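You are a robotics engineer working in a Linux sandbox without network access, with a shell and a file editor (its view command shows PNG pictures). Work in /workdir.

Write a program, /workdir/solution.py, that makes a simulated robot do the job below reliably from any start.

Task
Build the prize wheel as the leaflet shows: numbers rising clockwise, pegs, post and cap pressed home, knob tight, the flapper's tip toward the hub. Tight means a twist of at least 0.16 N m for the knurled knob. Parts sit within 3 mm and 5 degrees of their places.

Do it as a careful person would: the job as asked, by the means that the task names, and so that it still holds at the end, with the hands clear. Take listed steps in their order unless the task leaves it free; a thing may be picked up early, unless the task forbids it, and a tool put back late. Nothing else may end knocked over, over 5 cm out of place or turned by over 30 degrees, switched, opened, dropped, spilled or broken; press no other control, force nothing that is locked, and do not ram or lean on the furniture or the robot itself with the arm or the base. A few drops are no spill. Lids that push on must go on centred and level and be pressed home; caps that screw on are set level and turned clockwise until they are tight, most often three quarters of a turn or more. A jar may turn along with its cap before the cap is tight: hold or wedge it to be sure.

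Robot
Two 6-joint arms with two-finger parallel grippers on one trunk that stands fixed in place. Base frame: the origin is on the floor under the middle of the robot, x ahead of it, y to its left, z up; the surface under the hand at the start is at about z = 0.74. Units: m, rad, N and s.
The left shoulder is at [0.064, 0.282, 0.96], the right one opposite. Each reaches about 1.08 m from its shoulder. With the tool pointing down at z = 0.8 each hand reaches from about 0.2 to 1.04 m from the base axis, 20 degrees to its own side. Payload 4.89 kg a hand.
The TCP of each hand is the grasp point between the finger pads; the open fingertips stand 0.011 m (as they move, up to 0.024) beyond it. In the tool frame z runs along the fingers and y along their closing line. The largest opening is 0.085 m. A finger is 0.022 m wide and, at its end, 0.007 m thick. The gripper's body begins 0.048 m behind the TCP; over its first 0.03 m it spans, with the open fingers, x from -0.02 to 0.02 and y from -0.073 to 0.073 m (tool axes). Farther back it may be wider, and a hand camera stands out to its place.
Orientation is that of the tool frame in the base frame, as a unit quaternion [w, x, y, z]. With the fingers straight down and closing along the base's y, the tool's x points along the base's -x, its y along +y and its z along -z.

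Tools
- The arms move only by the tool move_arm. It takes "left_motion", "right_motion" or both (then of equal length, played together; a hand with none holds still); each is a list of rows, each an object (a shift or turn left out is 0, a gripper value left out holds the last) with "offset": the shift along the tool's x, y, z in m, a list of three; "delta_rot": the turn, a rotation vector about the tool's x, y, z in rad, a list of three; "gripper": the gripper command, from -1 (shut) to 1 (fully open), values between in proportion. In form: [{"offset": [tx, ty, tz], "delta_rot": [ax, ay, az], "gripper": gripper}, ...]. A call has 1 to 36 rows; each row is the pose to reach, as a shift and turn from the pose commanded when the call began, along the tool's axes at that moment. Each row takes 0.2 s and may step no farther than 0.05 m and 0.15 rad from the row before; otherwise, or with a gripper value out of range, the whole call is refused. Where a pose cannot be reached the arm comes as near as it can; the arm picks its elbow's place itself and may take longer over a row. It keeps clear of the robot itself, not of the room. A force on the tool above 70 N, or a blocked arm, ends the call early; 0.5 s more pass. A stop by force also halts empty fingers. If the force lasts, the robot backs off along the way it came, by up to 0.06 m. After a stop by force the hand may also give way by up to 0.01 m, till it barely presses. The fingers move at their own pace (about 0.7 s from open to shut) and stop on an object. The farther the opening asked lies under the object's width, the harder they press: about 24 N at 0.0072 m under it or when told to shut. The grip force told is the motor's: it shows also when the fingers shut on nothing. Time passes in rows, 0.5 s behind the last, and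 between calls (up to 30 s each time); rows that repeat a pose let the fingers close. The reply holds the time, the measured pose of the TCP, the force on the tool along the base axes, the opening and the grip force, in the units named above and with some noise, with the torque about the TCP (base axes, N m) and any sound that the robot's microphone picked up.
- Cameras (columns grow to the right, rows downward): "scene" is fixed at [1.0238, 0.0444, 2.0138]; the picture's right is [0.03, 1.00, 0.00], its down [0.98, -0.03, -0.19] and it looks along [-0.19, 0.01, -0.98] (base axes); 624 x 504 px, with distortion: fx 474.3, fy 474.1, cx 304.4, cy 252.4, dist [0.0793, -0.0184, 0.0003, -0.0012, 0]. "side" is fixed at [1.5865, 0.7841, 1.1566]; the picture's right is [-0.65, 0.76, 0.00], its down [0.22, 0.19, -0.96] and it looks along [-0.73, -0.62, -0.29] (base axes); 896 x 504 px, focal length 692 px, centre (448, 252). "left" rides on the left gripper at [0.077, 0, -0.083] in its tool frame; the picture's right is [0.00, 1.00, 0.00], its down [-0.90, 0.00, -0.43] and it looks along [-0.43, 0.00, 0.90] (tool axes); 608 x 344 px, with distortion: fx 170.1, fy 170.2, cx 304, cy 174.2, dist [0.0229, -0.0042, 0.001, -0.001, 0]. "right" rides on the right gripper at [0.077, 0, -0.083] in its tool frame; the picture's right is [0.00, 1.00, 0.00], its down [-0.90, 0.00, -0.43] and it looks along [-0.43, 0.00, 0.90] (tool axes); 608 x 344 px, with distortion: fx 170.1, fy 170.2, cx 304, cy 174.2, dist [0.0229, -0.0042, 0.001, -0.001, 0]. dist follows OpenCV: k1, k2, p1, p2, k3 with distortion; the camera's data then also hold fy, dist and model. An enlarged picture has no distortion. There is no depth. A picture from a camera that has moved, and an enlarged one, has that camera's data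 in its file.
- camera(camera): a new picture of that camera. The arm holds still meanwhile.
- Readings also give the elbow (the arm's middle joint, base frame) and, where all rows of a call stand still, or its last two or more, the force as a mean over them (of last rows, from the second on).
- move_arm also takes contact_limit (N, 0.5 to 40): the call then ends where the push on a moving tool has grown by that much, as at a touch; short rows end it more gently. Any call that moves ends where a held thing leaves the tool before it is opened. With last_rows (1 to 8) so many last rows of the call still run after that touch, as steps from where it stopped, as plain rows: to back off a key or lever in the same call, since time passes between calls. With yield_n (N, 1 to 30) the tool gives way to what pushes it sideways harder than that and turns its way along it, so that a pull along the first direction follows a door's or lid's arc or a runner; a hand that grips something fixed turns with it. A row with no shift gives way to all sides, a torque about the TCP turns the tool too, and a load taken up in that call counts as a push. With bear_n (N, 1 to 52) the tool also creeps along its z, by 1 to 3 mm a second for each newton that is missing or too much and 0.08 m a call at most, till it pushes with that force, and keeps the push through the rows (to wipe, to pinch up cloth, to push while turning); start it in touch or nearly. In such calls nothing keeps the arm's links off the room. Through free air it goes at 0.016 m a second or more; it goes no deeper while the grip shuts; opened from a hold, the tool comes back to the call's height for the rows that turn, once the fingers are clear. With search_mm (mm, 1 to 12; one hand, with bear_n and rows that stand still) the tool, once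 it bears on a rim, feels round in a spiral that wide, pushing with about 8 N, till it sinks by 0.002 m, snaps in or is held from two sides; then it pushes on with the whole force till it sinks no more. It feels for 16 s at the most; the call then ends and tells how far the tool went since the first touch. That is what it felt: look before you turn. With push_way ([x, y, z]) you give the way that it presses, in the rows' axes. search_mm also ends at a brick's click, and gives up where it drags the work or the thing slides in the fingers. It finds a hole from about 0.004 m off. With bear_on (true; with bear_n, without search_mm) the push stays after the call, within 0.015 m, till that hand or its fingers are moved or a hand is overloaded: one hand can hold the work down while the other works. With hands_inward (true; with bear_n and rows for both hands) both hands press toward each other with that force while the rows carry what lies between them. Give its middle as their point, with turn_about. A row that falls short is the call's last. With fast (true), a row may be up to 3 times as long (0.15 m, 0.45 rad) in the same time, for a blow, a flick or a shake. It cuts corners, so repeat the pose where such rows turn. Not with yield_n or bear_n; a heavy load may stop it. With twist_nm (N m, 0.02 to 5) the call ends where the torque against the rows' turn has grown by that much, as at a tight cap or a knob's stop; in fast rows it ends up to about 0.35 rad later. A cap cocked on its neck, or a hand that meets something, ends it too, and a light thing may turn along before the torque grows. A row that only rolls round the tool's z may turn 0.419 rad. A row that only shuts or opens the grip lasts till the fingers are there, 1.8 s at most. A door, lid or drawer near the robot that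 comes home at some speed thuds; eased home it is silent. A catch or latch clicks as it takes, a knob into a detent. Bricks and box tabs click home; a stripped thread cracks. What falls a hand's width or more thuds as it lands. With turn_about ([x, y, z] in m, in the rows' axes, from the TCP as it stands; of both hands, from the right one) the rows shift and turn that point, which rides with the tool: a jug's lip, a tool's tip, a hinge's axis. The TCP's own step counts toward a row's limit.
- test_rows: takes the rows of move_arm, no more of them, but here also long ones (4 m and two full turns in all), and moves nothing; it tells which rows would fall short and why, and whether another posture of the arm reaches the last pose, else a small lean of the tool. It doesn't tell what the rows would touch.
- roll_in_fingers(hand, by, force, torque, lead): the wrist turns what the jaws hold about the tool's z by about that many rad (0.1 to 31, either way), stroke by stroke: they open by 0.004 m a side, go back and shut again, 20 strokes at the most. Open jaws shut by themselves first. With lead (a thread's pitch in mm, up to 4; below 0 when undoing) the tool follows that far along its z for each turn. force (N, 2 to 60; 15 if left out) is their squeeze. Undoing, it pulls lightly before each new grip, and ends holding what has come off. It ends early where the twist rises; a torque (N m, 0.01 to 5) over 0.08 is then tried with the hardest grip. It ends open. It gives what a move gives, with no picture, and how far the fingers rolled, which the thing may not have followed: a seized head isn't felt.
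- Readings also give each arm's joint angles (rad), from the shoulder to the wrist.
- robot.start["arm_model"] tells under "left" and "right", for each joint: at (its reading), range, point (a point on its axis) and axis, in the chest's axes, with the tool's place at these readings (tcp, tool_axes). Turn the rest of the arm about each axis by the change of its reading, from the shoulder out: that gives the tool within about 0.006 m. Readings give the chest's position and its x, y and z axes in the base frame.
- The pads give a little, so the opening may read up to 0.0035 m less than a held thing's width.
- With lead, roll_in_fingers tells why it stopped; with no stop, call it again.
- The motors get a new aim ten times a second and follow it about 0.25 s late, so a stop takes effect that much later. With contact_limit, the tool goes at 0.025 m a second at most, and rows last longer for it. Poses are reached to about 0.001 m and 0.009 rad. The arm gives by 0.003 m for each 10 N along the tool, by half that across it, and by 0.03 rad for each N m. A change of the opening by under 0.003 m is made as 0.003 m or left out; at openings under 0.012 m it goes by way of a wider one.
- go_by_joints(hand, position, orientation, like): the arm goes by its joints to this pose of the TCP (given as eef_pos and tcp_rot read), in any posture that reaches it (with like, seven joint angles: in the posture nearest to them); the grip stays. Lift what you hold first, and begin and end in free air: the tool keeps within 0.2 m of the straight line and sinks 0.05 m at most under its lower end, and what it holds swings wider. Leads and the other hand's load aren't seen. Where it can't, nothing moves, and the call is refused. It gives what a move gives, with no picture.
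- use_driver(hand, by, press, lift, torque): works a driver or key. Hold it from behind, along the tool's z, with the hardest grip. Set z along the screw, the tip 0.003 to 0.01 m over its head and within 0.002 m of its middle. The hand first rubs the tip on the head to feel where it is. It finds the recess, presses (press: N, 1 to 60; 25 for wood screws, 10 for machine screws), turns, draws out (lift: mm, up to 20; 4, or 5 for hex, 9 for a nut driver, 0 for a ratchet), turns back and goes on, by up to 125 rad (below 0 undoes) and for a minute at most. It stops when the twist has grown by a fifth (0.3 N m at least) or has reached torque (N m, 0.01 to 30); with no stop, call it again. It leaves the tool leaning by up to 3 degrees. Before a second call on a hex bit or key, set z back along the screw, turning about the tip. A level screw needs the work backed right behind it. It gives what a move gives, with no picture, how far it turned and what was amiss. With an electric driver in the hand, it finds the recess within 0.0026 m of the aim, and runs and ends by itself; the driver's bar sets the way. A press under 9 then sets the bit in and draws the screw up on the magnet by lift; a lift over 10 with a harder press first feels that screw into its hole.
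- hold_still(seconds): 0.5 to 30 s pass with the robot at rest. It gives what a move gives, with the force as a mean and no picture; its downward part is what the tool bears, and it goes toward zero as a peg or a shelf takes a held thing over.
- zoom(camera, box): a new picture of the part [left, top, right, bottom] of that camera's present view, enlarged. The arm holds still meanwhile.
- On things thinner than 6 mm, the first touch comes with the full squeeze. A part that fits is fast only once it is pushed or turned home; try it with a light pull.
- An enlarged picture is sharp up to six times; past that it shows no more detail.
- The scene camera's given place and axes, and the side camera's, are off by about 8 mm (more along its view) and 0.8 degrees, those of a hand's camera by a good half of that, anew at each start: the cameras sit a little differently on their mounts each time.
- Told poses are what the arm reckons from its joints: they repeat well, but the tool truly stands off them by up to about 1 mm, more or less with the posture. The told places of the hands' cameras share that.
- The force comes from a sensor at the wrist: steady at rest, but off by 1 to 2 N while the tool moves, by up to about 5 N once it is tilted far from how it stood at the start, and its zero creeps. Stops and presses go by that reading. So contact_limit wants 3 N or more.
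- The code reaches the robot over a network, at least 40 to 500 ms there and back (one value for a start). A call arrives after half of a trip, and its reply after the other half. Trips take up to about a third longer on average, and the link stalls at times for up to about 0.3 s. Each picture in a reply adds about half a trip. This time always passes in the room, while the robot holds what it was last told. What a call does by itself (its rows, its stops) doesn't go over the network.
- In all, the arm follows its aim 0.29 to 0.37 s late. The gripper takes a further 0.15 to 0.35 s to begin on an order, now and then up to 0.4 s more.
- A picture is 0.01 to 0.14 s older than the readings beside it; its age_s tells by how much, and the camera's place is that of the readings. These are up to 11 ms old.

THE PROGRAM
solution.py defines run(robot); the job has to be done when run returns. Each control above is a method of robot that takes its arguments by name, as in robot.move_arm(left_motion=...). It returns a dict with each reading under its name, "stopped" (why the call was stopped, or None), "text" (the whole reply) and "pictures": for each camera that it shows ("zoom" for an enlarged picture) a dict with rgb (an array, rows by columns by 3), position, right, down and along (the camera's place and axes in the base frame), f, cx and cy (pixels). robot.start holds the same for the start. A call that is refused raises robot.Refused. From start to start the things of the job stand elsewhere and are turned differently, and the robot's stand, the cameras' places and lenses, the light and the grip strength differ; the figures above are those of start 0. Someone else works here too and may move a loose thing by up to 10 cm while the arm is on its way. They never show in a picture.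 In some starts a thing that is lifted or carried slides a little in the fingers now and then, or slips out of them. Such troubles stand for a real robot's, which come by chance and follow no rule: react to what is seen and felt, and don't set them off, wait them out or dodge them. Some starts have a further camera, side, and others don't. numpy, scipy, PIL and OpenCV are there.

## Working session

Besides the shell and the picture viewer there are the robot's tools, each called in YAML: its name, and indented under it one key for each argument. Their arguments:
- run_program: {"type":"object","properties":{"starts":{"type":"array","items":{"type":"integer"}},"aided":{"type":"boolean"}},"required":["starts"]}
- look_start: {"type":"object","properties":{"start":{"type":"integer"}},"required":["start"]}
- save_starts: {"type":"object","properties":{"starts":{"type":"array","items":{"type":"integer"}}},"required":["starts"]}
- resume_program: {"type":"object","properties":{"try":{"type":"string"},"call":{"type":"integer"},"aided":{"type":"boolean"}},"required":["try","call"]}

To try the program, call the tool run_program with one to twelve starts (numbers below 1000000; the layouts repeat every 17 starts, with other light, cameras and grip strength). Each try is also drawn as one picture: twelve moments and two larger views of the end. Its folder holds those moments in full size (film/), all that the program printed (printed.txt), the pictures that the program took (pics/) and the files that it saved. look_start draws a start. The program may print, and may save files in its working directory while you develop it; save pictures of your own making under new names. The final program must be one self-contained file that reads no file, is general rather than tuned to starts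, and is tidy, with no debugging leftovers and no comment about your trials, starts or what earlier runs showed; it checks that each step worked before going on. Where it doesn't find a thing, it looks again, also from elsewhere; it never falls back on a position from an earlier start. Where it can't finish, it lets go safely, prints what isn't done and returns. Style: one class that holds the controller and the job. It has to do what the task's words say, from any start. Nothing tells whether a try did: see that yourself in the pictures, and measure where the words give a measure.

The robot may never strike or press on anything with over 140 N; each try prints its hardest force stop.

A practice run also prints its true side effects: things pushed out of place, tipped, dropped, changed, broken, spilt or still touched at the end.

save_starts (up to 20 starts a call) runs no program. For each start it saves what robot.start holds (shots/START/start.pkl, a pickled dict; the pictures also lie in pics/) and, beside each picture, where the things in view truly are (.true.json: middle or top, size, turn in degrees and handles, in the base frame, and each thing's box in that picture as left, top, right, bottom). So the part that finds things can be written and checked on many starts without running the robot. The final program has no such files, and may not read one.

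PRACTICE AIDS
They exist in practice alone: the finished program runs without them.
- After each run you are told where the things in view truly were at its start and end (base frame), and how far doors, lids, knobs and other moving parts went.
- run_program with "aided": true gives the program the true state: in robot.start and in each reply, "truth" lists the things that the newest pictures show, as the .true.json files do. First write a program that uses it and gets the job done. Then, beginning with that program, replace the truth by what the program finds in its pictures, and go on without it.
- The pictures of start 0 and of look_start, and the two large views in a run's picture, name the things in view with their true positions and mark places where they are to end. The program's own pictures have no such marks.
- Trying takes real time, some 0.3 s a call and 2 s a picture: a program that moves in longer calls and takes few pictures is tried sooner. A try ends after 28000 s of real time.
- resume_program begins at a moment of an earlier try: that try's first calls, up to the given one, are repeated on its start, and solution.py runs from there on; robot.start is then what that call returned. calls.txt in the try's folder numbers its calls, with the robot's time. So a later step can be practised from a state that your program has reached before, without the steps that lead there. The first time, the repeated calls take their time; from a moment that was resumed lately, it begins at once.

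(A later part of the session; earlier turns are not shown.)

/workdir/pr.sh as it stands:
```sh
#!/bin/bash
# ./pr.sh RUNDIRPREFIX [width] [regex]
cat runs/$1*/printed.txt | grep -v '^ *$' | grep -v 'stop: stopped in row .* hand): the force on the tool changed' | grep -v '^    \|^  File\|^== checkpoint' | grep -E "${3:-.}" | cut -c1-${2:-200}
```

run_program:
  starts: [188,193,172,178,180,181,182,183,184,185,186,190]

```text
start 188: the program ran to its end; ended at 1322 s after 797 calls; force stops 0; side effects: none; picture: runs/042_start188/film.png
truly, at the start (base frame, m): thrust bearing middle [0.416, -0.331, 0.745], turned -111.0 degrees; wooden wheel middle [0.553, 0.374, 0.752], turned 71.0 degrees; red segment middle [0.54, -0.504, 0.746], turned -9.0 degrees; yellow segment middle [0.702, -0.555, 0.746], turned 90.0 degrees; green segment middle [0.725, -0.283, 0.746], turned 172.0 degrees; white segment middle [0.532, -0.267, 0.746], turned -104.0 degrees; blue segment middle [0.767, -0.437, 0.746], turned -172.0 degrees; orange segment middle [0.385, -0.013, 0.746], turned 103.0 degrees; hub cover middle [0.866, 0.308, 0.748], turned 25.0 degrees; red flapper middle [0.746, -0.157, 0.745], turned -77.0 degrees; brass peg middle [0.805, -0.071, 0.745], turned -124.0 degrees; brass peg middle [0.691, 0.109, 0.745], turned 161.0 degrees; brass peg middle [0.537, 0.127, 0.745], turned -147.0 degrees; brass peg middle [0.635, -0.22, 0.745], turned -87.0 degrees; brass peg middle [0.469, -0.14, 0.745], turned 80.0 degrees; brass peg middle [0.817, -0.29, 0.745], turned 50.0 degrees
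truly, at the end (base frame, m): thrust bearing middle [0.61, -0.01, 0.767], turned -104.0 degrees; wooden wheel middle [0.61, -0.01, 0.784], turned -90.0 degrees; red segment middle [0.547, 0.026, 0.79], turned -121.0 degrees; yellow segment middle [0.609, 0.062, 0.79], turned -180.0 degrees; green segment middle [0.672, 0.027, 0.79], turned 120.0 degrees; white segment middle [0.672, -0.045, 0.79], turned 61.0 degrees; blue segment middle [0.61, -0.082, 0.79], turned 0.0 degrees; orange segment middle [0.547, -0.046, 0.79], turned -60.0 degrees; hub cover middle [0.611, -0.01, 0.804], turned -5.0 degrees; red flapper middle [0.61, -0.137, 0.801], turned -90.0 degrees; brass peg middle [0.665, -0.104, 0.792], turned -51.0 degrees; brass peg middle [0.556, -0.105, 0.792], turned 172.0 degrees; brass peg middle [0.719, -0.009, 0.792], turned 21.0 degrees; brass peg middle [0.664, 0.085, 0.792], turned 43.0 degrees; brass peg middle [0.501, -0.01, 0.792], turned -146.0 degrees; brass peg middle [0.555, 0.084, 0.792], turned 81.0 degrees
e now l
[786] heard snap cap
[786 1307s] touched cap [-0.51 -0.46  0.4   1.58  1.22  3.17] [-0.9 -0.7  0.2]
[788 1310s] pressed cap 12 True [-0.11 -0.46 -0.1   1.22 -1.58  3.17] [-3.3 -1.7 11.2]
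[792 1314s] locate wheel 0.961 (608.1 -8.9 30.9 h-179.7 t0.0) v175
[793 1314s] inspect cap 0.963 (609.0 -151.8 66.6 h-89.7 t0.8) v176 [  0.34   0.26   0.26  -3.71 -13.85   0.  ]
[795 1318s] locate wheel 0.9378 (608.5 -9.5 31.0 h-179.6 t0.0) v177
[796 1318s] inspect flapper 0.9518 (608.8 -151.7 56.2 h90.1 t0.0) v178 [-0.26 -0.11 -0.06  0.    0.   -0.18]
The prize wheel is built.
real 2133 s, 797 calls

start 193: the program ran to its end; ended at 1377 s after 687 calls; force stops 0; side effects: none; picture: runs/042_start193/film.png
truly, at the start (base frame, m): thrust bearing middle [0.653, 0.111, 0.745], turned -78.0 degrees; wooden wheel middle [0.82, -0.474, 0.752], turned 84.0 degrees; red segment middle [0.911, 0.077, 0.746], turned 167.0 degrees; yellow segment middle [0.555, 0.198, 0.746], turned -64.0 degrees; green segment middle [0.847, 0.216, 0.746], turned -19.0 degrees; white segment middle [0.686, 0.203, 0.746], turned -17.0 degrees; blue segment middle [1.002, 0.364, 0.746], turned -14.0 degrees; orange segment middle [1.036, 0.174, 0.746], turned 97.0 degrees; hub cover middle [0.595, -0.476, 0.748], turned 112.0 degrees; red flapper middle [0.795, 0.104, 0.745], turned -69.0 degrees; brass peg middle [0.666, -0.08, 0.745], turned 93.0 degrees; brass peg middle [0.704, 0.066, 0.745], turned 81.0 degrees; brass peg middle [0.607, -0.039, 0.745], turned -126.0 degrees; brass peg middle [0.591, 0.047, 0.745], turned 158.0 degrees; brass peg middle [0.741, 0.063, 0.745], turned -80.0 degrees; brass peg middle [0.726, 0.12, 0.745], turned -157.0 degrees
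truly, at the end (base frame, m): thrust bearing middle [0.79, -0.14, 0.767], turned -132.0 degrees; wooden wheel middle [0.79, -0.14, 0.784], turned 34.0 degrees; red segment middle [0.855, -0.172, 0.79], turned 64.0 degrees; yellow segment middle [0.795, -0.212, 0.79], turned 3.0 degrees; green segment middle [0.73, -0.18, 0.79], turned -58.0 degrees; white segment middle [0.726, -0.108, 0.79], turned -116.0 degrees; blue segment middle [0.786, -0.068, 0.79], turned -176.0 degrees; orange segment middle [0.85, -0.1, 0.79], turned 124.0 degrees; hub cover middle [0.79, -0.139, 0.804], turned 142.0 degrees; red flapper middle [0.79, -0.012, 0.801], turned 90.0 degrees; brass peg middle [0.741, -0.237, 0.792], turned -165.0 degrees; brass peg middle [0.73, -0.049, 0.792], turned 163.0 degrees; brass peg middle [0.85, -0.231, 0.792], turned 68.0 degrees; brass peg middle [0.681, -0.146, 0.792], turned -103.0 degrees; brass peg middle [0.838, -0.042, 0.792], turned 91.0 degrees; brass peg middle [0.899, -0.133, 0.792], turned 1.0 degrees
 asked; the commanded pose now li
[675 1357s] touched cap [ 0.25  0.25  1.64  0.36 -2.81  0.47] [1.2 0.8 0.5]
[677] heard snap cap
[677 1360s] pressed cap 12 True [ 0.75  0.35  0.34  0.71 -5.61  0.47] [-1.   1.1 11.5]
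[682 1366s] locate wheel 0.9308 (788.8 -140.5 30.8 h3.3 t0.0) v179
[683 1366s] inspect cap 1 (790.3 2.0 66.6 h89.5 t0.2) v180 [ 0.32 -0.22  0.35 -2.55 -2.34 -0.  ]
[685 1370s] locate wheel 0.911 (788.8 -140.0 30.8 h3.0 t0.0) v181
[686 1370s] inspect flapper 1 (789.9 2.3 56.1 h-90.5 t0.0) v182 [-0.67 -0.14 -0.15  0.    0.   -4.3 ]
The prize wheel is built.
real 2101 s, 687 calls

start 172: the program ran to its end; ended at 1232 s after 676 calls; force stops 0; side effects: none; picture: runs/042_start172/film.png
truly, at the start (base frame, m): thrust bearing middle [0.976, 0.154, 0.745], turned -106.0 degrees; wooden wheel middle [0.827, -0.462, 0.752], turned 86.0 degrees; red segment middle [0.794, 0.141, 0.746], turned 80.0 degrees; yellow segment middle [0.762, 0.296, 0.746], turned -156.0 degrees; green segment middle [0.936, 0.294, 0.746], turned -174.0 degrees; white segment middle [0.714, 0.172, 0.746], turned 87.0 degrees; blue segment middle [0.862, 0.425, 0.746], turned 171.0 degrees; orange segment middle [0.591, 0.32, 0.746], turned 54.0 degrees; hub cover middle [0.525, -0.465, 0.748], turned 61.0 degrees; red flapper middle [0.467, 0.148, 0.745], turned 132.0 degrees; brass peg middle [0.691, -0.29, 0.745], turned -151.0 degrees; brass peg middle [0.587, -0.136, 0.745], turned 39.0 degrees; brass peg middle [0.664, -0.222, 0.745], turned -108.0 degrees; brass peg middle [0.676, 0.068, 0.745], turned -167.0 degrees; brass peg middle [0.861, 0.054, 0.745], turned 23.0 degrees; brass peg middle [0.663, -0.056, 0.745], turned 53.0 degrees
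truly, at the end (base frame, m): thrust bearing middle [0.791, -0.14, 0.767], turned -64.0 degrees; wooden wheel middle [0.79, -0.14, 0.784], turned -34.0 degrees; red segment middle [0.849, -0.18, 0.79], turned 56.0 degrees; yellow segment middle [0.785, -0.212, 0.79], turned -3.0 degrees; green segment middle [0.725, -0.173, 0.79], turned -64.0 degrees; white segment middle [0.73, -0.101, 0.79], turned -124.0 degrees; blue segment middle [0.794, -0.069, 0.79], turned 176.0 degrees; orange segment middle [0.854, -0.109, 0.79], turned 117.0 degrees; hub cover middle [0.79, -0.14, 0.804], turned 90.0 degrees; red flapper middle [0.79, -0.013, 0.801], turned 89.0 degrees; brass peg middle [0.681, -0.133, 0.792], turned 159.0 degrees; brass peg middle [0.85, -0.049, 0.792], turned 109.0 degrees; brass peg middle [0.838, -0.238, 0.792], turned -35.0 degrees; brass peg middle [0.729, -0.231, 0.792], turned -119.0 degrees; brass peg middle [0.899, -0.147, 0.792], turned -60.0 degrees; brass peg middle [0.741, -0.043, 0.792], turned 79.0 degrees
ed; the commanded pose now l
[664 1215s] touched cap [ 0.12  0.31  2.21 -3.64  4.77  1.63] [0.  0.2 1.1]
[666] heard snap cap
[666 1218s] pressed cap 12 True [ 0.32  0.21  0.81 -4.02  1.96  1.63] [-2.6 -1.  11.2]
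[671 1224s] locate wheel 1 (790.4 -140.4 31.3 h-63.3 t0.0) v187
[672 1224s] inspect cap 0.9815 (790.2 1.7 66.7 h89.8 t0.5) v188 [-0.21  0.29  0.34  3.93  8.68 -0.  ]
[674 1227s] locate wheel 1 (790.2 -141.2 31.4 h-63.3 t0.0) v189
[675 1227s] inspect flapper 0.9286 (790.3 1.2 56.3 h-90.9 t0.0) v190 [ 0.3  -0.3  -0.04  0.    0.   -0.93]
The prize wheel is built.
real 1918 s, 676 calls

start 178: the program ran to its end; ended at 1204 s after 679 calls; force stops 0; side effects: none; picture: runs/042_start178/film.png
truly, at the start (base frame, m): thrust bearing middle [0.884, 0.177, 0.745], turned -36.0 degrees; wooden wheel middle [0.81, -0.431, 0.752], turned 87.0 degrees; red segment middle [0.509, 0.217, 0.746], turned -91.0 degrees; yellow segment middle [0.621, 0.387, 0.746], turned 93.0 degrees; green segment middle [0.904, 0.285, 0.746], turned 52.0 degrees; white segment middle [0.713, 0.153, 0.746], turned -35.0 degrees; blue segment middle [0.737, 0.307, 0.746], turned 82.0 degrees; orange segment middle [0.913, -0.009, 0.746], turned 125.0 degrees; hub cover middle [0.561, -0.548, 0.748], turned -67.0 degrees; red flapper middle [0.553, 0.12, 0.745], turned -157.0 degrees; brass peg middle [0.642, -0.283, 0.745], turned 100.0 degrees; brass peg middle [0.521, -0.401, 0.745], turned -31.0 degrees; brass peg middle [0.389, -0.392, 0.745], turned 108.0 degrees; brass peg middle [0.538, 0.027, 0.745], turned -90.0 degrees; brass peg middle [0.836, 0.086, 0.745], turned -177.0 degrees; brass peg middle [0.652, 0.07, 0.745], turned 28.0 degrees
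truly, at the end (base frame, m): thrust bearing middle [0.741, -0.14, 0.767], turned -90.0 degrees; wooden wheel middle [0.74, -0.14, 0.784], turned 30.0 degrees; red segment middle [0.803, -0.177, 0.79], turned 60.0 degrees; yellow segment middle [0.741, -0.213, 0.79], turned 0.0 degrees; green segment middle [0.678, -0.176, 0.79], turned -60.0 degrees; white segment middle [0.679, -0.104, 0.79], turned -120.0 degrees; blue segment middle [0.741, -0.069, 0.79], turned 180.0 degrees; orange segment middle [0.803, -0.105, 0.79], turned 120.0 degrees; hub cover middle [0.739, -0.14, 0.804], turned -23.0 degrees; red flapper middle [0.74, -0.013, 0.801], turned 90.0 degrees; brass peg middle [0.685, -0.235, 0.792], turned -143.0 degrees; brass peg middle [0.794, -0.235, 0.792], turned -60.0 degrees; brass peg middle [0.849, -0.141, 0.792], turned -11.0 degrees; brass peg middle [0.631, -0.14, 0.792], turned -140.0 degrees; brass peg middle [0.795, -0.046, 0.792], turned 105.0 degrees; brass peg middle [0.686, -0.046, 0.792], turned 121.0 degrees
manded pose now li
[667] heard snap cap
[667 1188s] touched cap [-0.05 -0.09  0.92  5.61  0.74 -1.58] [-0.2  0.2  0.5]
[669 1190s] pressed cap 12 True [ 0.25  0.11  0.32  5.61  0.74 -1.58] [-2.3  1.6 11.7]
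[674 1196s] locate wheel 0.9432 (739.5 -141.8 31.2 h-0.3 t0.0) v174
[675 1196s] inspect cap 0.9815 (739.6 1.6 67.3 h90.0 t0.1) v175 [ 0.79  0.06  1.14 -1.31 -0.53 -0.  ]
[677 1199s] locate wheel 0.846 (739.5 -141.4 31.3 h-0.4 t0.0) v176
[678 1199s] inspect flapper 0.9639 (740.1 1.2 56.1 h-90.3 t0.0) v177 [-0.44  0.36 -0.11  0.    0.   -3.87]
The prize wheel is built.
real 1950 s, 679 calls

start 180: the program ran to its end; ended at 1221 s after 682 calls; force stops 0; side effects: none; picture: runs/042_start180/film.png
truly, at the start (base frame, m): thrust bearing middle [0.742, 0.257, 0.745], turned 17.0 degrees; wooden wheel middle [0.842, -0.387, 0.752], turned 74.0 degrees; red segment middle [0.774, 0.438, 0.746], turned 179.0 degrees; yellow segment middle [0.484, 0.271, 0.746], turned -152.0 degrees; green segment middle [0.908, 0.247, 0.746], turned -9.0 degrees; white segment middle [0.611, 0.271, 0.746], turned 146.0 degrees; blue segment middle [0.581, 0.396, 0.746], turned -177.0 degrees; orange segment middle [0.911, 0.448, 0.746], turned -125.0 degrees; hub cover middle [0.591, -0.458, 0.748], turned 42.0 degrees; red flapper middle [0.628, 0.088, 0.745], turned 159.0 degrees; brass peg middle [0.636, -0.244, 0.745], turned -158.0 degrees; brass peg middle [0.866, -0.189, 0.745], turned -133.0 degrees; brass peg middle [0.597, -0.072, 0.745], turned -129.0 degrees; brass peg middle [0.61, 0.171, 0.745], turned 177.0 degrees; brass peg middle [0.945, 0.063, 0.745], turned 27.0 degrees; brass peg middle [0.898, 0.156, 0.745], turned 55.0 degrees
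truly, at the end (base frame, m): thrust bearing middle [0.79, -0.04, 0.767], turned -53.0 degrees; wooden wheel middle [0.79, -0.04, 0.784], turned -29.0 degrees; red segment middle [0.854, -0.074, 0.79], turned 61.0 degrees; yellow segment middle [0.792, -0.111, 0.79], turned 1.0 degrees; green segment middle [0.729, -0.077, 0.79], turned -59.0 degrees; white segment middle [0.727, -0.005, 0.79], turned -118.0 degrees; blue segment middle [0.788, 0.033, 0.79], turned -178.0 degrees; orange segment middle [0.851, -0.001, 0.79], turned 122.0 degrees; hub cover middle [0.79, -0.04, 0.804], turned 73.0 degrees; red flapper middle [0.79, 0.087, 0.801], turned 90.0 degrees; brass peg middle [0.899, -0.037, 0.792], turned 21.0 degrees; brass peg middle [0.738, -0.135, 0.792], turned 169.0 degrees; brass peg middle [0.847, -0.133, 0.792], turned -110.0 degrees; brass peg middle [0.681, -0.042, 0.792], turned -114.0 degrees; brass peg middle [0.733, 0.053, 0.792], turned 50.0 degrees; brass peg middle [0.842, 0.056, 0.792], turned 92.0 degrees
e now li
[670] heard snap cap
[670 1205s] touched cap [ 0.81  0.41  0.9   0.85  4.39 -3.18] [-0.5  0.1  0.4]
[672 1208s] pressed cap 12 True [ 0.21  0.51  0.1   1.22  1.59 -3.18] [-3.2  1.4 11.6]
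[677 1213s] locate wheel 0.9296 (790.4 -39.8 30.7 h-58.2 t0.0) v175
[678 1213s] inspect cap 0.963 (790.3 102.6 66.4 h90.0 t0.7) v176 [ -0.03   0.09   0.17   2.92 -11.1    0.  ]
[680 1216s] locate wheel 0.8756 (790.4 -38.9 30.7 h-58.3 t0.0) v177
[681 1216s] inspect flapper 0.9634 (790.0 102.9 56.1 h-90.2 t0.0) v178 [-0.32 -0.42 -0.13  0.    0.   -0.58]
The prize wheel is built.
real 1980 s, 682 calls

start 181: the program ran to its end; ended at 1282 s after 675 calls; force stops 0; side effects: none; picture: runs/042_start181/film.png
truly, at the start (base frame, m): thrust bearing middle [0.922, 0.221, 0.745], turned -43.0 degrees; wooden wheel middle [0.914, -0.446, 0.752], turned -166.0 degrees; red segment middle [0.666, 0.203, 0.746], turned -166.0 degrees; yellow segment middle [0.595, 0.301, 0.746], turned -170.0 degrees; green segment middle [1.005, 0.113, 0.746], turned -108.0 degrees; white segment middle [0.794, 0.147, 0.746], turned -154.0 degrees; blue segment middle [0.967, 0.35, 0.746], turned -69.0 degrees; orange segment middle [0.748, 0.395, 0.746], turned -170.0 degrees; hub cover middle [0.633, -0.508, 0.748], turned 173.0 degrees; red flapper middle [0.914, 0.063, 0.745], turned 70.0 degrees; brass peg middle [0.733, -0.354, 0.745], turned 141.0 degrees; brass peg middle [0.89, -0.27, 0.745], turned -90.0 degrees; brass peg middle [0.743, -0.39, 0.745], turned -118.0 degrees; brass peg middle [0.737, -0.265, 0.745], turned 140.0 degrees; brass peg middle [0.709, 0.06, 0.745], turned -21.0 degrees; brass peg middle [0.563, -0.377, 0.745], turned -166.0 degrees
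truly, at the end (base frame, m): thrust bearing middle [0.84, -0.14, 0.767], turned -56.0 degrees; wooden wheel middle [0.84, -0.14, 0.784], turned 86.0 degrees; red segment middle [0.9, -0.18, 0.79], turned 57.0 degrees; yellow segment middle [0.835, -0.212, 0.79], turned -3.0 degrees; green segment middle [0.776, -0.172, 0.79], turned -63.0 degrees; white segment middle [0.78, -0.1, 0.79], turned -123.0 degrees; blue segment middle [0.845, -0.069, 0.79], turned 176.0 degrees; orange segment middle [0.905, -0.109, 0.79], turned 116.0 degrees; hub cover middle [0.84, -0.14, 0.804], turned -157.0 degrees; red flapper middle [0.84, -0.013, 0.801], turned 90.0 degrees; brass peg middle [0.889, -0.238, 0.792], turned -12.0 degrees; brass peg middle [0.731, -0.134, 0.792], turned 160.0 degrees; brass peg middle [0.901, -0.05, 0.792], turned 38.0 degrees; brass peg middle [0.78, -0.231, 0.792], turned 150.0 degrees; brass peg middle [0.949, -0.147, 0.792], turned 24.0 degrees; brass peg middle [0.792, -0.043, 0.792], turned 142.0 degrees
; the commanded pose now li
[663] heard snap cap
[663 1264s] touched cap [-0.14  0.14  0.64  3.65  4.76  4.29] [ 0.2 -0.4  0.5]
[665 1268s] pressed cap 12 True [0.16 0.34 0.24 5.61 0.74 3.08] [-1.8  0.9 12.4]
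[670 1273s] locate wheel 0.9199 (839.1 -141.6 30.9 h-63.5 t0.0) v173
[671 1273s] inspect cap 1 (839.2 1.9 67.3 h90.0 t0.2) v174 [ 0.96 -0.15  0.96 -2.63 -1.85  0.  ]
[673 1277s] locate wheel 0.9139 (839.4 -141.1 30.7 h-63.5 t0.0) v175
[674 1277s] inspect flapper 0.975 (839.2 1.2 56.2 h-90.1 t0.0) v176 [-0.25  0.2  -0.17  0.    0.   -2.74]
The prize wheel is built.
real 1981 s, 675 calls

start 182: the program ran to its end; ended at 1346 s after 643 calls; force stops 0; side effects: none; picture: runs/042_start182/film.png
truly, at the start (base frame, m): thrust bearing middle [1.028, 0.039, 0.745], turned 48.0 degrees; wooden wheel middle [0.753, -0.474, 0.752], turned 41.0 degrees; red segment middle [0.578, 0.413, 0.746], turned 43.0 degrees; yellow segment middle [0.703, 0.361, 0.746], turned -80.0 degrees; green segment middle [0.867, 0.447, 0.746], turned -52.0 degrees; white segment middle [0.473, 0.272, 0.746], turned 81.0 degrees; blue segment middle [0.777, 0.215, 0.746], turned -124.0 degrees; orange segment middle [0.659, 0.149, 0.746], turned -135.0 degrees; hub cover middle [0.484, -0.449, 0.748], turned 142.0 degrees; red flapper middle [0.593, 0.253, 0.745], turned 40.0 degrees; brass peg middle [0.632, -0.215, 0.745], turned -26.0 degrees; brass peg middle [0.895, -0.109, 0.745], turned 162.0 degrees; brass peg middle [0.615, -0.09, 0.745], turned -75.0 degrees; brass peg middle [0.579, 0.018, 0.745], turned -170.0 degrees; brass peg middle [0.723, -0.27, 0.745], turned 125.0 degrees; brass peg middle [0.522, -0.336, 0.745], turned 18.0 degrees
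truly, at the end (base frame, m): thrust bearing middle [0.74, -0.09, 0.767], turned 73.0 degrees; wooden wheel middle [0.74, -0.09, 0.784], turned 149.0 degrees; red segment middle [0.803, -0.127, 0.79], turned 59.0 degrees; yellow segment middle [0.739, -0.163, 0.79], turned 0.0 degrees; green segment middle [0.677, -0.126, 0.79], turned -60.0 degrees; white segment middle [0.678, -0.054, 0.79], turned -120.0 degrees; blue segment middle [0.74, -0.018, 0.79], turned 179.0 degrees; orange segment middle [0.803, -0.055, 0.79], turned 119.0 degrees; hub cover middle [0.74, -0.09, 0.804], turned 172.0 degrees; red flapper middle [0.74, 0.037, 0.801], turned 91.0 degrees; brass peg middle [0.685, -0.184, 0.792], turned -156.0 degrees; brass peg middle [0.631, -0.089, 0.792], turned -161.0 degrees; brass peg middle [0.687, 0.004, 0.792], turned 118.0 degrees; brass peg middle [0.796, 0.003, 0.792], turned 54.0 degrees; brass peg middle [0.794, -0.185, 0.792], turned -13.0 degrees; brass peg middle [0.849, -0.092, 0.792], turned -50.0 degrees
 was asked; the commanded pose now l
[631 1326s] touched cap [0.43 0.28 1.14 5.98 2.07 8.62] [-0.2 -1.1  1.4]
[633] heard snap cap
[633 1329s] pressed cap 12 True [0.23 0.28 0.14 4.39 0.85 8.62] [-2.2 -1.8  9.3]
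[637 1334s] locate wheel 1 (740.2 -91.0 31.5 h179.6 t0.0) v175
[638 1334s] inspect cap 1 (739.9 51.1 66.9 h90.1 t0.6) v176 [-0.48 -0.08  0.54  2.99  9.96 -0.  ]
[640 1338s] locate wheel 1 (740.1 -91.5 31.7 h179.7 t0.0) v177
[641 1338s] inspect flapper 0.9765 (739.7 51.3 56.3 h-90.2 t0.0) v178 [ -0.11  -0.1   -0.01   0.     0.   -10.83]
The prize wheel is built.
real 1992 s, 643 calls

start 183: the program ran to its end; ended at 1115 s after 607 calls; force stops 0; side effects: none; picture: runs/042_start183/film.png
truly, at the start (base frame, m): thrust bearing middle [0.9, 0.071, 0.745], turned -17.0 degrees; wooden wheel middle [0.785, -0.291, 0.752], turned 98.0 degrees; red segment middle [0.841, 0.361, 0.746], turned -5.0 degrees; yellow segment middle [0.55, 0.299, 0.746], turned 141.0 degrees; green segment middle [0.912, 0.488, 0.746], turned 42.0 degrees; white segment middle [0.678, 0.255, 0.746], turned 106.0 degrees; blue segment middle [0.726, 0.453, 0.746], turned 75.0 degrees; orange segment middle [0.916, 0.237, 0.746], turned -61.0 degrees; hub cover middle [0.425, -0.326, 0.748], turned -97.0 degrees; red flapper middle [0.756, 0.178, 0.745], turned 107.0 degrees; brass peg middle [0.606, -0.286, 0.745], turned -72.0 degrees; brass peg middle [0.541, -0.369, 0.745], turned -96.0 degrees; brass peg middle [0.617, 0.012, 0.745], turned 85.0 degrees; brass peg middle [0.609, -0.096, 0.745], turned 33.0 degrees; brass peg middle [0.85, 0.154, 0.745], turned 163.0 degrees; brass peg middle [0.609, 0.192, 0.745], turned 58.0 degrees
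truly, at the end (base frame, m): thrust bearing middle [0.74, -0.04, 0.767], turned 14.0 degrees; wooden wheel middle [0.74, -0.04, 0.784], turned -153.0 degrees; red segment middle [0.8, -0.08, 0.79], turned 56.0 degrees; yellow segment middle [0.736, -0.111, 0.79], turned -3.0 degrees; green segment middle [0.676, -0.073, 0.79], turned -64.0 degrees; white segment middle [0.68, -0.001, 0.79], turned -123.0 degrees; blue segment middle [0.744, 0.031, 0.79], turned 177.0 degrees; orange segment middle [0.804, -0.008, 0.79], turned 117.0 degrees; hub cover middle [0.74, -0.04, 0.804], turned -97.0 degrees; red flapper middle [0.74, 0.088, 0.801], turned 90.0 degrees; brass peg middle [0.849, -0.046, 0.792], turned -30.0 degrees; brass peg middle [0.8, 0.051, 0.792], turned 28.0 degrees; brass peg middle [0.789, -0.138, 0.792], turned -8.0 degrees; brass peg middle [0.631, -0.034, 0.792], turned -144.0 degrees; brass peg middle [0.691, 0.057, 0.792], turned 119.0 degrees; brass peg middle [0.68, -0.131, 0.792], turned -170.0 degrees
 commanded pose now li
[595] heard snap cap
[595 1100s] touched cap [ 0.32 -0.24  1.09 -1.59  1.22  3.73] [0.4 0.3 0.1]
[597 1102s] pressed cap 12 True [ 0.52 -0.24  0.59 -1.22 -1.59  3.73] [-2.9  1.6 11.9]
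[602 1108s] locate wheel 0.9458 (740.5 -40.5 31.5 h176.9 t0.0) v168
[603 1108s] inspect cap 1 (740.5 102.1 66.6 h89.9 t0.4) v169 [ 0.39  0.2   0.31 -3.55 -5.52  0.  ]
[605 1111s] locate wheel 0.9223 (740.8 -40.7 31.3 h176.9 t0.0) v170
[606 1111s] inspect flapper 0.988 (740.9 102.0 56.2 h-90.6 t0.0) v171 [-0.3   0.19 -0.12  0.    0.   -1.47]
The prize wheel is built.
real 1822 s, 607 calls

start 184: the program ran to its end; ended at 1433 s after 797 calls; force stops 0; side effects: none; picture: runs/042_start184/film.png
truly, at the start (base frame, m): thrust bearing middle [0.873, 0.122, 0.745], turned 90.0 degrees; wooden wheel middle [0.88, -0.363, 0.752], turned 91.0 degrees; red segment middle [0.969, 0.235, 0.746], turned 164.0 degrees; yellow segment middle [0.617, 0.41, 0.746], turned 174.0 degrees; green segment middle [0.775, 0.397, 0.746], turned 117.0 degrees; white segment middle [0.538, 0.251, 0.746], turned -13.0 degrees; blue segment middle [0.766, 0.191, 0.746], turned -174.0 degrees; orange segment middle [1.021, 0.363, 0.746], turned 152.0 degrees; hub cover middle [0.641, -0.492, 0.748], turned 32.0 degrees; red flapper middle [0.631, 0.014, 0.745], turned -95.0 degrees; brass peg middle [0.659, -0.376, 0.745], turned 107.0 degrees; brass peg middle [0.59, -0.191, 0.745], turned 26.0 degrees; brass peg middle [0.626, 0.105, 0.745], turned -3.0 degrees; brass peg middle [0.68, -0.227, 0.745], turned -133.0 degrees; brass peg middle [0.776, 0.129, 0.745], turned 142.0 degrees; brass peg middle [0.964, -0.11, 0.745], turned 33.0 degrees
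truly, at the end (base frame, m): thrust bearing middle [0.79, -0.09, 0.767], turned 126.0 degrees; wooden wheel middle [0.79, -0.09, 0.784], turned 27.0 degrees; red segment middle [0.85, -0.129, 0.79], turned 57.0 degrees; yellow segment middle [0.786, -0.162, 0.79], turned -3.0 degrees; green segment middle [0.726, -0.123, 0.79], turned -63.0 degrees; white segment middle [0.73, -0.051, 0.79], turned -123.0 degrees; blue segment middle [0.794, -0.019, 0.79], turned 177.0 degrees; orange segment middle [0.854, -0.058, 0.79], turned 117.0 degrees; hub cover middle [0.79, -0.089, 0.804], turned 62.0 degrees; red flapper middle [0.79, 0.037, 0.801], turned 90.0 degrees; brass peg middle [0.681, -0.084, 0.792], turned 131.0 degrees; brass peg middle [0.85, 0.001, 0.792], turned -18.0 degrees; brass peg middle [0.839, -0.187, 0.792], turned -18.0 degrees; brass peg middle [0.73, -0.181, 0.792], turned -121.0 degrees; brass peg middle [0.899, -0.096, 0.792], turned -59.0 degrees; brass peg middle [0.741, 0.007, 0.792], turned 94.0 degrees
 asked; the commanded pose now l
[786 1417s] touched cap [-0.33 -0.09  1.69 -3.18 -2.43  0.38] [ 0.1 -0.4  0.7]
[788] heard snap cap
[788 1420s] pressed cap 12 True [-0.03  0.31  0.19 -3.55 -5.23  0.38] [-3.  -2.2 11.6]
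[792 1424s] locate wheel 1 (790.0 -90.8 31.6 h-3.2 t0.0) v196
[793 1424s] inspect cap 1 (790.3 51.3 66.7 h89.9 t0.5) v197 [0.06 0.1  0.26 4.   8.03 0.  ]
[795 1427s] locate wheel 1 (790.5 -90.8 31.5 h-3.2 t0.0) v198
[796 1427s] inspect flapper 0.9253 (790.5 51.1 56.3 h-90.7 t0.0) v199 [  0.08   0.06  -0.09   0.     0.   -11.83]
The prize wheel is built.
real 2508 s, 797 calls

start 185: the program ran to its end; ended at 1296 s after 714 calls; force stops 0; side effects: none; picture: runs/042_start185/film.png
truly, at the start (base frame, m): thrust bearing middle [0.594, 0.078, 0.745], turned -174.0 degrees; wooden wheel middle [0.882, -0.487, 0.752], turned -138.0 degrees; red segment middle [0.779, 0.098, 0.746], turned 97.0 degrees; yellow segment middle [0.576, 0.307, 0.746], turned -112.0 degrees; green segment middle [0.759, 0.294, 0.746], turned -59.0 degrees; white segment middle [0.503, 0.18, 0.746], turned 32.0 degrees; blue segment middle [1.044, 0.1, 0.746], turned -92.0 degrees; orange segment middle [1.021, -0.038, 0.746], turned -110.0 degrees; hub cover middle [0.577, -0.566, 0.748], turned 36.0 degrees; red flapper middle [0.844, 0.04, 0.745], turned 89.0 degrees; brass peg middle [0.551, -0.453, 0.745], turned -124.0 degrees; brass peg middle [0.69, 0.007, 0.745], turned 71.0 degrees; brass peg middle [0.541, -0.301, 0.745], turned -146.0 degrees; brass peg middle [0.62, -0.464, 0.745], turned 1.0 degrees; brass peg middle [0.702, 0.07, 0.745], turned 47.0 degrees; brass peg middle [0.661, -0.413, 0.745], turned -9.0 degrees
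truly, at the end (base frame, m): thrust bearing middle [0.74, -0.19, 0.767], turned 176.0 degrees; wooden wheel middle [0.74, -0.19, 0.784], turned -30.0 degrees; red segment middle [0.802, -0.226, 0.79], turned 61.0 degrees; yellow segment middle [0.741, -0.262, 0.79], turned 0.0 degrees; green segment middle [0.678, -0.228, 0.79], turned -60.0 degrees; white segment middle [0.677, -0.155, 0.79], turned -119.0 degrees; blue segment middle [0.739, -0.119, 0.79], turned -180.0 degrees; orange segment middle [0.801, -0.154, 0.79], turned 120.0 degrees; hub cover middle [0.74, -0.191, 0.804], turned 81.0 degrees; red flapper middle [0.74, -0.063, 0.801], turned 89.0 degrees; brass peg middle [0.631, -0.191, 0.793], turned -153.0 degrees; brass peg middle [0.793, -0.096, 0.792], turned 71.0 degrees; brass peg middle [0.849, -0.19, 0.792], turned 52.0 degrees; brass peg middle [0.795, -0.284, 0.792], turned -80.0 degrees; brass peg middle [0.684, -0.096, 0.792], turned 106.0 degrees; brass peg middle [0.686, -0.285, 0.792], turned -138.0 degrees
anded pose now li
[702] heard snap cap
[702 1278s] touched cap [-0.15  0.17  0.9  -0.73  5.61 -6.08] [0.3 0.1 0.4]
[704 1281s] pressed cap 12 True [-0.15  0.27  0.6  -0.36  2.8  -3.28] [-2.7  1.8 11.2]
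[709 1287s] locate wheel 0.9461 (739.5 -191.4 30.8 h-179.5 t0.0) v185
[710 1287s] inspect cap 1 (740.0 -48.1 66.8 h89.7 t0.4) v186 [ 0.82  0.11  0.54  1.26 -6.4  -0.  ]
[712 1290s] locate wheel 0.9062 (739.6 -191.0 31.1 h-179.4 t0.0) v187
[713 1290s] inspect flapper 0.9881 (740.3 -48.1 56.2 h-90.8 t0.0) v188 [-0.81  0.16 -0.09  0.    0.   -1.94]
The prize wheel is built.
real 2138 s, 714 calls

start 186: the program ran to its end; ended at 1351 s after 721 calls; force stops 0; side effects: none; picture: runs/042_start186/film.png
truly, at the start (base frame, m): thrust bearing middle [0.571, 0.083, 0.745], turned 156.0 degrees; wooden wheel middle [0.835, -0.448, 0.752], turned 117.0 degrees; red segment middle [0.964, 0.054, 0.746], turned -57.0 degrees; yellow segment middle [0.785, 0.266, 0.746], turned -45.0 degrees; green segment middle [0.763, 0.405, 0.746], turned 142.0 degrees; white segment middle [0.636, 0.192, 0.746], turned -74.0 degrees; blue segment middle [0.591, 0.294, 0.746], turned -178.0 degrees; orange segment middle [0.905, -0.201, 0.746], turned -105.0 degrees; hub cover middle [0.559, -0.562, 0.748], turned 16.0 degrees; red flapper middle [0.549, 0.162, 0.745], turned 156.0 degrees; brass peg middle [0.581, -0.017, 0.745], turned 108.0 degrees; brass peg middle [0.611, -0.142, 0.745], turned -32.0 degrees; brass peg middle [0.582, -0.389, 0.745], turned 131.0 degrees; brass peg middle [0.626, -0.276, 0.745], turned 107.0 degrees; brass peg middle [0.755, -0.255, 0.745], turned 50.0 degrees; brass peg middle [0.615, -0.049, 0.745], turned 94.0 degrees
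truly, at the end (base frame, m): thrust bearing middle [0.74, -0.14, 0.767], turned 141.0 degrees; wooden wheel middle [0.739, -0.14, 0.784], turned -31.0 degrees; red segment middle [0.801, -0.176, 0.79], turned 59.0 degrees; yellow segment middle [0.739, -0.212, 0.79], turned 0.0 degrees; green segment middle [0.677, -0.176, 0.79], turned -60.0 degrees; white segment middle [0.678, -0.104, 0.79], turned -120.0 degrees; blue segment middle [0.74, -0.068, 0.79], turned 179.0 degrees; orange segment middle [0.802, -0.105, 0.79], turned 119.0 degrees; hub cover middle [0.739, -0.14, 0.804], turned 61.0 degrees; red flapper middle [0.74, -0.013, 0.801], turned 90.0 degrees; brass peg middle [0.793, -0.235, 0.792], turned -15.0 degrees; brass peg middle [0.684, -0.234, 0.792], turned -143.0 degrees; brass peg middle [0.686, -0.045, 0.792], turned 156.0 degrees; brass peg middle [0.795, -0.046, 0.792], turned 73.0 degrees; brass peg middle [0.63, -0.139, 0.792], turned -105.0 degrees; brass peg middle [0.848, -0.141, 0.792], turned -15.0 degrees
ded pose now li
[709] heard snap cap
[709 1335s] touched cap [ 0.24 -0.33  1.19  5.95 -0.8  -0.47] [-0.2 -0.2 -0.1]
[711 1338s] pressed cap 12 True [ 0.64 -0.03  0.19  5.68 -2.78 -0.47] [-3.5  2.  13.9]
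[716 1343s] locate wheel 0.9111 (739.1 -140.3 30.2 h179.4 t0.0) v180
[717 1343s] inspect cap 0.9815 (739.9 2.3 66.2 h89.6 t0.5) v181 [ 0.13  0.32 -0.16  4.47 -7.53  0.  ]
[719 1345s] locate wheel 0.8808 (739.0 -140.0 30.4 h179.5 t0.0) v182
[720 1345s] inspect flapper 0.9634 (740.0 2.3 56.1 h-90.4 t0.0) v183 [-0.13 -0.26 -0.17  0.    0.   -2.2 ]
The prize wheel is built.
real 2273 s, 721 calls

start 190: the program ran to its end; ended at 1135 s after 684 calls; force stops 0; side effects: none; picture: runs/042_start190/film.png
truly, at the start (base frame, m): thrust bearing middle [0.604, 0.272, 0.745], turned 124.0 degrees; wooden wheel middle [0.815, -0.356, 0.752], turned 45.0 degrees; red segment middle [0.695, 0.282, 0.746], turned 70.0 degrees; yellow segment middle [0.545, 0.463, 0.746], turned -15.0 degrees; green segment middle [0.889, 0.33, 0.746], turned -174.0 degrees; white segment middle [0.438, 0.269, 0.746], turned 66.0 degrees; blue segment middle [0.767, 0.446, 0.746], turned -41.0 degrees; orange segment middle [0.904, 0.123, 0.746], turned 104.0 degrees; hub cover middle [0.504, -0.427, 0.748], turned 161.0 degrees; red flapper middle [0.67, 0.424, 0.745], turned -178.0 degrees; brass peg middle [0.593, -0.328, 0.745], turned -154.0 degrees; brass peg middle [0.494, -0.079, 0.745], turned 46.0 degrees; brass peg middle [0.492, -0.101, 0.745], turned -161.0 degrees; brass peg middle [0.531, -0.312, 0.745], turned -33.0 degrees; brass peg middle [0.622, 0.164, 0.745], turned -46.0 degrees; brass peg middle [0.528, 0.077, 0.745], turned 81.0 degrees
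truly, at the end (base frame, m): thrust bearing middle [0.69, -0.04, 0.767], turned 109.0 degrees; wooden wheel middle [0.69, -0.04, 0.784], turned 149.0 degrees; red segment middle [0.752, -0.078, 0.79], turned 59.0 degrees; yellow segment middle [0.688, -0.113, 0.79], turned 0.0 degrees; green segment middle [0.627, -0.076, 0.79], turned -60.0 degrees; white segment middle [0.628, -0.004, 0.79], turned -121.0 degrees; blue segment middle [0.691, 0.031, 0.79], turned 179.0 degrees; orange segment middle [0.753, -0.006, 0.79], turned 120.0 degrees; hub cover middle [0.691, -0.04, 0.804], turned -169.0 degrees; red flapper middle [0.69, 0.087, 0.801], turned 90.0 degrees; brass peg middle [0.634, -0.134, 0.792], turned -85.0 degrees; brass peg middle [0.746, 0.053, 0.792], turned 23.0 degrees; brass peg middle [0.637, 0.055, 0.792], turned 171.0 degrees; brass peg middle [0.799, -0.042, 0.792], turned -49.0 degrees; brass peg middle [0.581, -0.039, 0.792], turned -149.0 degrees; brass peg middle [0.743, -0.136, 0.792], turned -20.0 degrees
he commanded pose now l
[673 1121s] touched cap [-0.21 -0.32  1.09  2.8  -0.37 -0.06] [ 0.3 -0.5  1.6]
[675] heard snap cap
[675 1124s] pressed cap 12 True [ 0.19  0.28 -0.11  4.02 -1.95 -0.06] [-1.9 -1.8 11.4]
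[679 1127s] locate wheel 1 (690.2 -40.5 31.2 h178.9 t0.0) v190
[680 1127s] inspect cap 1 (690.4 101.6 66.8 h90.1 t0.7) v191 [-0.01 -0.03  0.38  4.21 12.2   0.  ]
[682 1130s] locate wheel 0.9888 (690.0 -40.5 31.2 h178.9 t0.0) v192
[683 1130s] inspect flapper 0.8851 (690.4 101.6 56.5 h-90.2 t0.0) v193 [-0.03 -0.02  0.08  0.    0.   -0.64]
The prize wheel is built.
real 1817 s, 684 calls
```

```bash
cd /workdir; for d in runs/042_*; do echo "== $d: $(grep -c borne $d/printed.txt) borne"; grep -h 'Setback\|searched\|borne' $d/printed.txt | cut -c1-90 | tr '\n' ';'; echo; done; ./pr.sh 042_start185 160 'pressed peg|inspect peg' | tail -32
```

```text
== runs/042_start172: 3 borne
[85 164s] searched wheel -0.9352 [ 0.2 -0.6  3.1] [  1.22  -0.63  -0.94  -1.25   3.43 -11.;Setback: the segment 6 slipped out of the fingers.;[228 395s] borne peg 1 1.167 [-0.3  1.6  7. ];[247 429s] borne peg 6 1.603 [-0.6 -1.3  6.9];[304 531s] borne peg 5 0.2135 [-0.5  1.2  5.4];
== runs/042_start178: 5 borne
Setback: the segment 5 isn't where it was.;[229 363s] borne peg 2 -0.08223 [-0.6 -0.3  6.8];[249 396s] borne peg 4 1.145 [-0.3  0.4  3.2];[296 481s] borne peg 6 0.9451 [1.4 3.6 2.9];[337 559s] borne peg 1 3.127 [-0.7  1.9  4.1];[373 623s] borne peg 5 0.394 [-0.1  1.2  3.1];Setback: the peg 1 doesn't go home.;[550 869s] searched cover 1.094 [2.5 1.9 7.5] [-1.67 -0.41  1.09 -0.81 -0.85 -4.18];
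== runs/042_start180: 2 borne
[76 146s] searched wheel -0.5389 [-1.5 -0.7  2.8] [ 1.11 -1.92 -0.54  4.92 -4.66 -1.46];Setback: the segment 6 slipped out of the fingers.;Setback: the peg 3 isn't where it was.;[250 417s] borne peg 5 -0.1897 [0.  0.8 8.8];[361 625s] borne peg 2 0.4388 [-0.4 -1.   7.1];
== runs/042_start181: 3 borne
[280 506s] borne peg 3 0.4736 [ 0.1 -0.6  7.2];[363 668s] borne peg 2 0.259 [0.1 0.3 5.7];[393 729s] borne peg 4 0.9551 [0.6 0.9 5.4];
== runs/042_start182: 3 borne
Setback: the segment 1 slipped out of the fingers.;Setback: the segment 3 isn't where it was.;[243 482s] borne peg 4 0.431 [ 0.1 -0.5  7.9];[333 668s] borne peg 6 1.15 [0.  0.1 6.7];[364 735s] borne peg 3 0.3002 [-0.8  0.4  6.5];
== runs/042_start183: 2 borne
[229 394s] borne peg 4 0.3577 [-0.7  1.1  8.7];[293 507s] borne peg 6 1.17 [-0.3  0.   8.3];
== runs/042_start184: 5 borne
[212 367s] borne peg 1 0.5665 [-0.3  0.   5.9];[231 399s] borne peg 2 0.784 [0.5 0.5 6.5];Setback: the left hand was stopped in row 18 (left hand): the arm was blocked (forearm on ;Setback: move_arm was refused: row 1 steps farther than a row can; nothing moved.;[327 562s] borne peg 4 2.152 [-2.7  2.5  4.8];Setback: the peg 6 has slid too far in the fingers.;[395 683s] borne peg 5 0.2079 [-0.5 -0.4  5.3];[424 729s] borne peg 6 0.6913 [-0.5  0.1  6. ];Setback: the peg 1 doesn't go home.;Setback: the peg 1 doesn't go home.;
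== runs/042_start185: 4 borne
Setback: the segment 5 slipped out of the fingers.;Setback: the fingers missed the segment 5.;Setback: the left hand fell short.;[287 486s] borne peg 2 1.128 [-0.3  0.1  6.7];[306 520s] borne peg 3 0.2401 [ 0.3 -1.6  7.5];Setback: the peg 4 slipped out of the fingers.;[364 614s] borne peg 4 1.236 [-0.5 -0.8  6.2];[394 669s] borne peg 6 0.9108 [0.9 0.4 7.9];
== runs/042_start186: 3 borne
Setback: the fingers missed the segment 6.;[197 350s] searched segment 5 12.81 [-0.3 -0.2  1.7] [-106.82   36.08   12.82   -9.17    4;[206 381s] searched segment 5 12.23 [1.7 2.7 7.2] [  113.01   -42.56    12.21     5.66    ;Setback: the segment 5 doesn't go into its seat.;Setback: the segment 5 has slid too far in the fingers.;[351 619s] borne peg 2 0.5312 [-1.  -0.9  7.8];[370 654s] borne peg 4 0.8635 [0.6 0.8 5.5];[388 686s] borne peg 5 -0.241 [-1.3  0.8  8.7];
== runs/042_start188: 2 borne
Setback: the segment 6 slipped out of the fingers.;Setback: the peg 6 isn't where it was.;Setback: the peg 6 isn't where it was.;[390 564s] borne peg 2 0.3008 [-0.3 -0.8  5.5];Setback: the peg 6 isn't where it was.;[466 702s] borne peg 6 0.8146 [-1.  -0.8  6.1];Setback: the peg 5 doesn't go home.;Setback: the peg 5 doesn't go home.;
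== runs/042_start190: 3 borne
[218 338s] borne peg 1 0.3809 [ 0.  -0.3  8.4];Setback: the fingers missed the peg 4.;[269 418s] borne peg 4 0.1255 [-0.2 -0.1  6.9];[331 520s] borne peg 5 0.5676 [-1.1  0.8  6.9];Setback: the peg 4 doesn't go home.;Setback: the peg 4 doesn't go home.;
== runs/042_start193: 7 borne
[228 437s] borne peg 3 0.9999 [-0.2 -0.5  3. ];[263 506s] borne peg 5 2.721 [ 0.7 -0.8  2.9];[296 574s] borne peg 1 1.6 [-0.4  0.4  5.8];[327 634s] borne peg 2 4.937 [ 0.  -1.3  3.4];[336 649s] borne peg 2 5.055 [ 0.2 -0.4  3.5];[337 660s] searched peg 2 -1.913 [ 0.2 -0.2  3.2] [  2.7   -2.54  -2.22 -11.92  -5.33  -6.;[368 717s] borne peg 6 0.4754 [-0.7 -0.2  3.8];Setback: the fingertips missed the peg 5.;[483 896s] borne peg 5 1.073 [-0.3 -0.1  6.5];
[428 728s] inspect peg 5 0.8552 (825.2 -123.6 37.9 h-141.6 t0.7) v091 [ 1.32  0.99  3.75 -9.53 -8.4  -0.  ]
[432 738s] inspect peg 1 0.9839 (842.6 -230.2 35.1 h-141.9 t1.6) v093 [ -1.32  -0.21   1.41  14.1  -24.89   0.  ]
[436 745s] pressed peg 1 12 False [ 0.65  0.26 -0.04  5.52 -7.04  3.2 ] [-0.5 -0.3 10.9]
[438 748s] pressed peg 1 20 False [ 0.95 -0.04 -0.54  5.93 -9.    3.2 ] [-0.6  0.1 18.6]
[440 757s] pressed peg 1 24 True [  1.85  -0.14  -4.94   0.45 -12.16   3.2 ] [ 0.1 -0.7 23.8]
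[446 762s] inspect peg 1 1 (841.2 -230.7 33.6 h-142.1 t0.6) v095 [ 0.18 -0.22  0.23  3.56 -9.1   0.  ]
[449 766s] inspect peg 2 0.8373 (641.4 -148.1 33.0 h-141.7 t1.7) v097 [-3.3   0.2  -0.26 28.84 -1.14 -0.  ]
[453 772s] pressed peg 2 12 False [-0.19  0.26 -0.25  1.31 -3.78  5.7 ] [-0.7 -0.1 11.6]
[455 776s] pressed peg 2 20 True [ 0.51  0.46 -4.25  0.74 -8.21  3.81] [-1.7 -0.3 17.7]
[461 781s] inspect peg 2 0.6804 (638.9 -150.9 39.8 h-141.9 t1.3) v099 [ 1.87  0.03  6.54  3.89 22.34 -0.  ]
[464 784s] inspect peg 3 0.9355 (757.3 -297.5 34.4 h-142.1 t1.4) v101 [ -0.69   0.19   1.23  19.8  -13.11  -0.  ]
[468 791s] pressed peg 3 12 False [ 0.79  0.2   0.43  1.59 -7.84 -3.64] [-0.3  1.1 10.3]
[470 794s] pressed peg 3 20 False [  1.79   0.5   -0.07   0.43 -12.16  -1.68] [-0.8 -0.6 20. ]
[472 803s] pressed peg 3 24 False [  2.29   0.1   -0.27   2.79 -13.73  -3.64] [-0.2  0.  21.7]
[474 812s] pressed peg 3 30 False [  3.09  -0.3   -0.77  -0.74 -16.48  -3.64] [-0.4 -1.9 29.5]
[476 821s] pressed peg 3 36 True [  3.39  -0.3   -4.97  -0.34 -18.44  -1.68] [-0.2 -1.4 34.8]
[482 826s] inspect peg 3 0.9322 (756.1 -297.7 33.5 h-141.7 t0.4) v103 [ 0.77 -0.07  0.43 -5.52  3.68 -0.  ]
[485 829s] inspect peg 4 0.9677 (725.3 -80.9 37.3 h-141.7 t2.2) v105 [ -1.01   0.18   4.24  26.13 -26.94  -0.  ]
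[489 836s] pressed peg 4 12 False [ 0.29  0.53 -0.19  3.86 -5.01 -2.06] [-0.1  0.4 10.5]
[491 839s] pressed peg 4 20 True [ 1.09  0.23 -4.29  0.08 -6.32 -2.06] [ 0.1 -1.8 18.3]
[497 844s] inspect peg 4 0.9804 (725.0 -82.5 32.7 h-141.8 t1.2) v107 [ -0.14   0.34  -0.39   7.87 -19.27  -0.  ]
[500 847s] inspect peg 5 0.9355 (827.4 -121.8 34.5 h-141.9 t3.5) v109 [ -1.09  -0.04   1.56  12.01 -60.17   0.  ]
[504 854s] pressed peg 5 12 False [ 0.36  0.21  0.32  3.27 -9.45  0.29] [ 0.7 -0.8 11.9]
[506 857s] pressed peg 5 20 True [ 0.56 -0.19 -3.98  3.27 -9.45  0.29] [-0.6  0.5 19.5]
[512 862s] inspect peg 5 0.9804 (826.8 -122.4 32.3 h-142.2 t0.7) v111 [-0.44 -0.14 -0.53 -5.76 10.32  0.  ]
[515 865s] inspect peg 6 0.8047 (655.3 -257.4 36.1 h-142.6 t1.3) v113 [ -0.85   0.89   2.94  13.91 -18.83  -0.  ]
[519 872s] pressed peg 6 12 False [ 1.01 -0.04  0.69  1.17 -5.89 -1.11] [-1.5 -0.6 10.8]
[521 875s] pressed peg 6 20 False [ 0.71 -0.54  0.09  1.95 -9.81 -1.11] [-2.  -0.8 18.9]
[523 884s] pressed peg 6 24 False [  1.11  -0.74  -0.01  -0.02 -10.2   -3.08] [-2.1 -1.3 22.3]
[525 893s] pressed peg 6 30 False [  1.11  -0.94  -0.31  -1.59 -12.55  -3.08] [-3.4 -2.9 28.4]
[527 902s] pressed peg 6 36 False [  0.81  -1.54  -0.31  -5.51 -13.33  -3.08] [-2.8 -3.2 34.4]
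[532 906s] inspect peg 6 0.7242 (655.3 -259.5 33.3 h-141.7 t2.9) v115 [  1.18   0.82  -0.04  46.14 -19.73  -0.  ]
```

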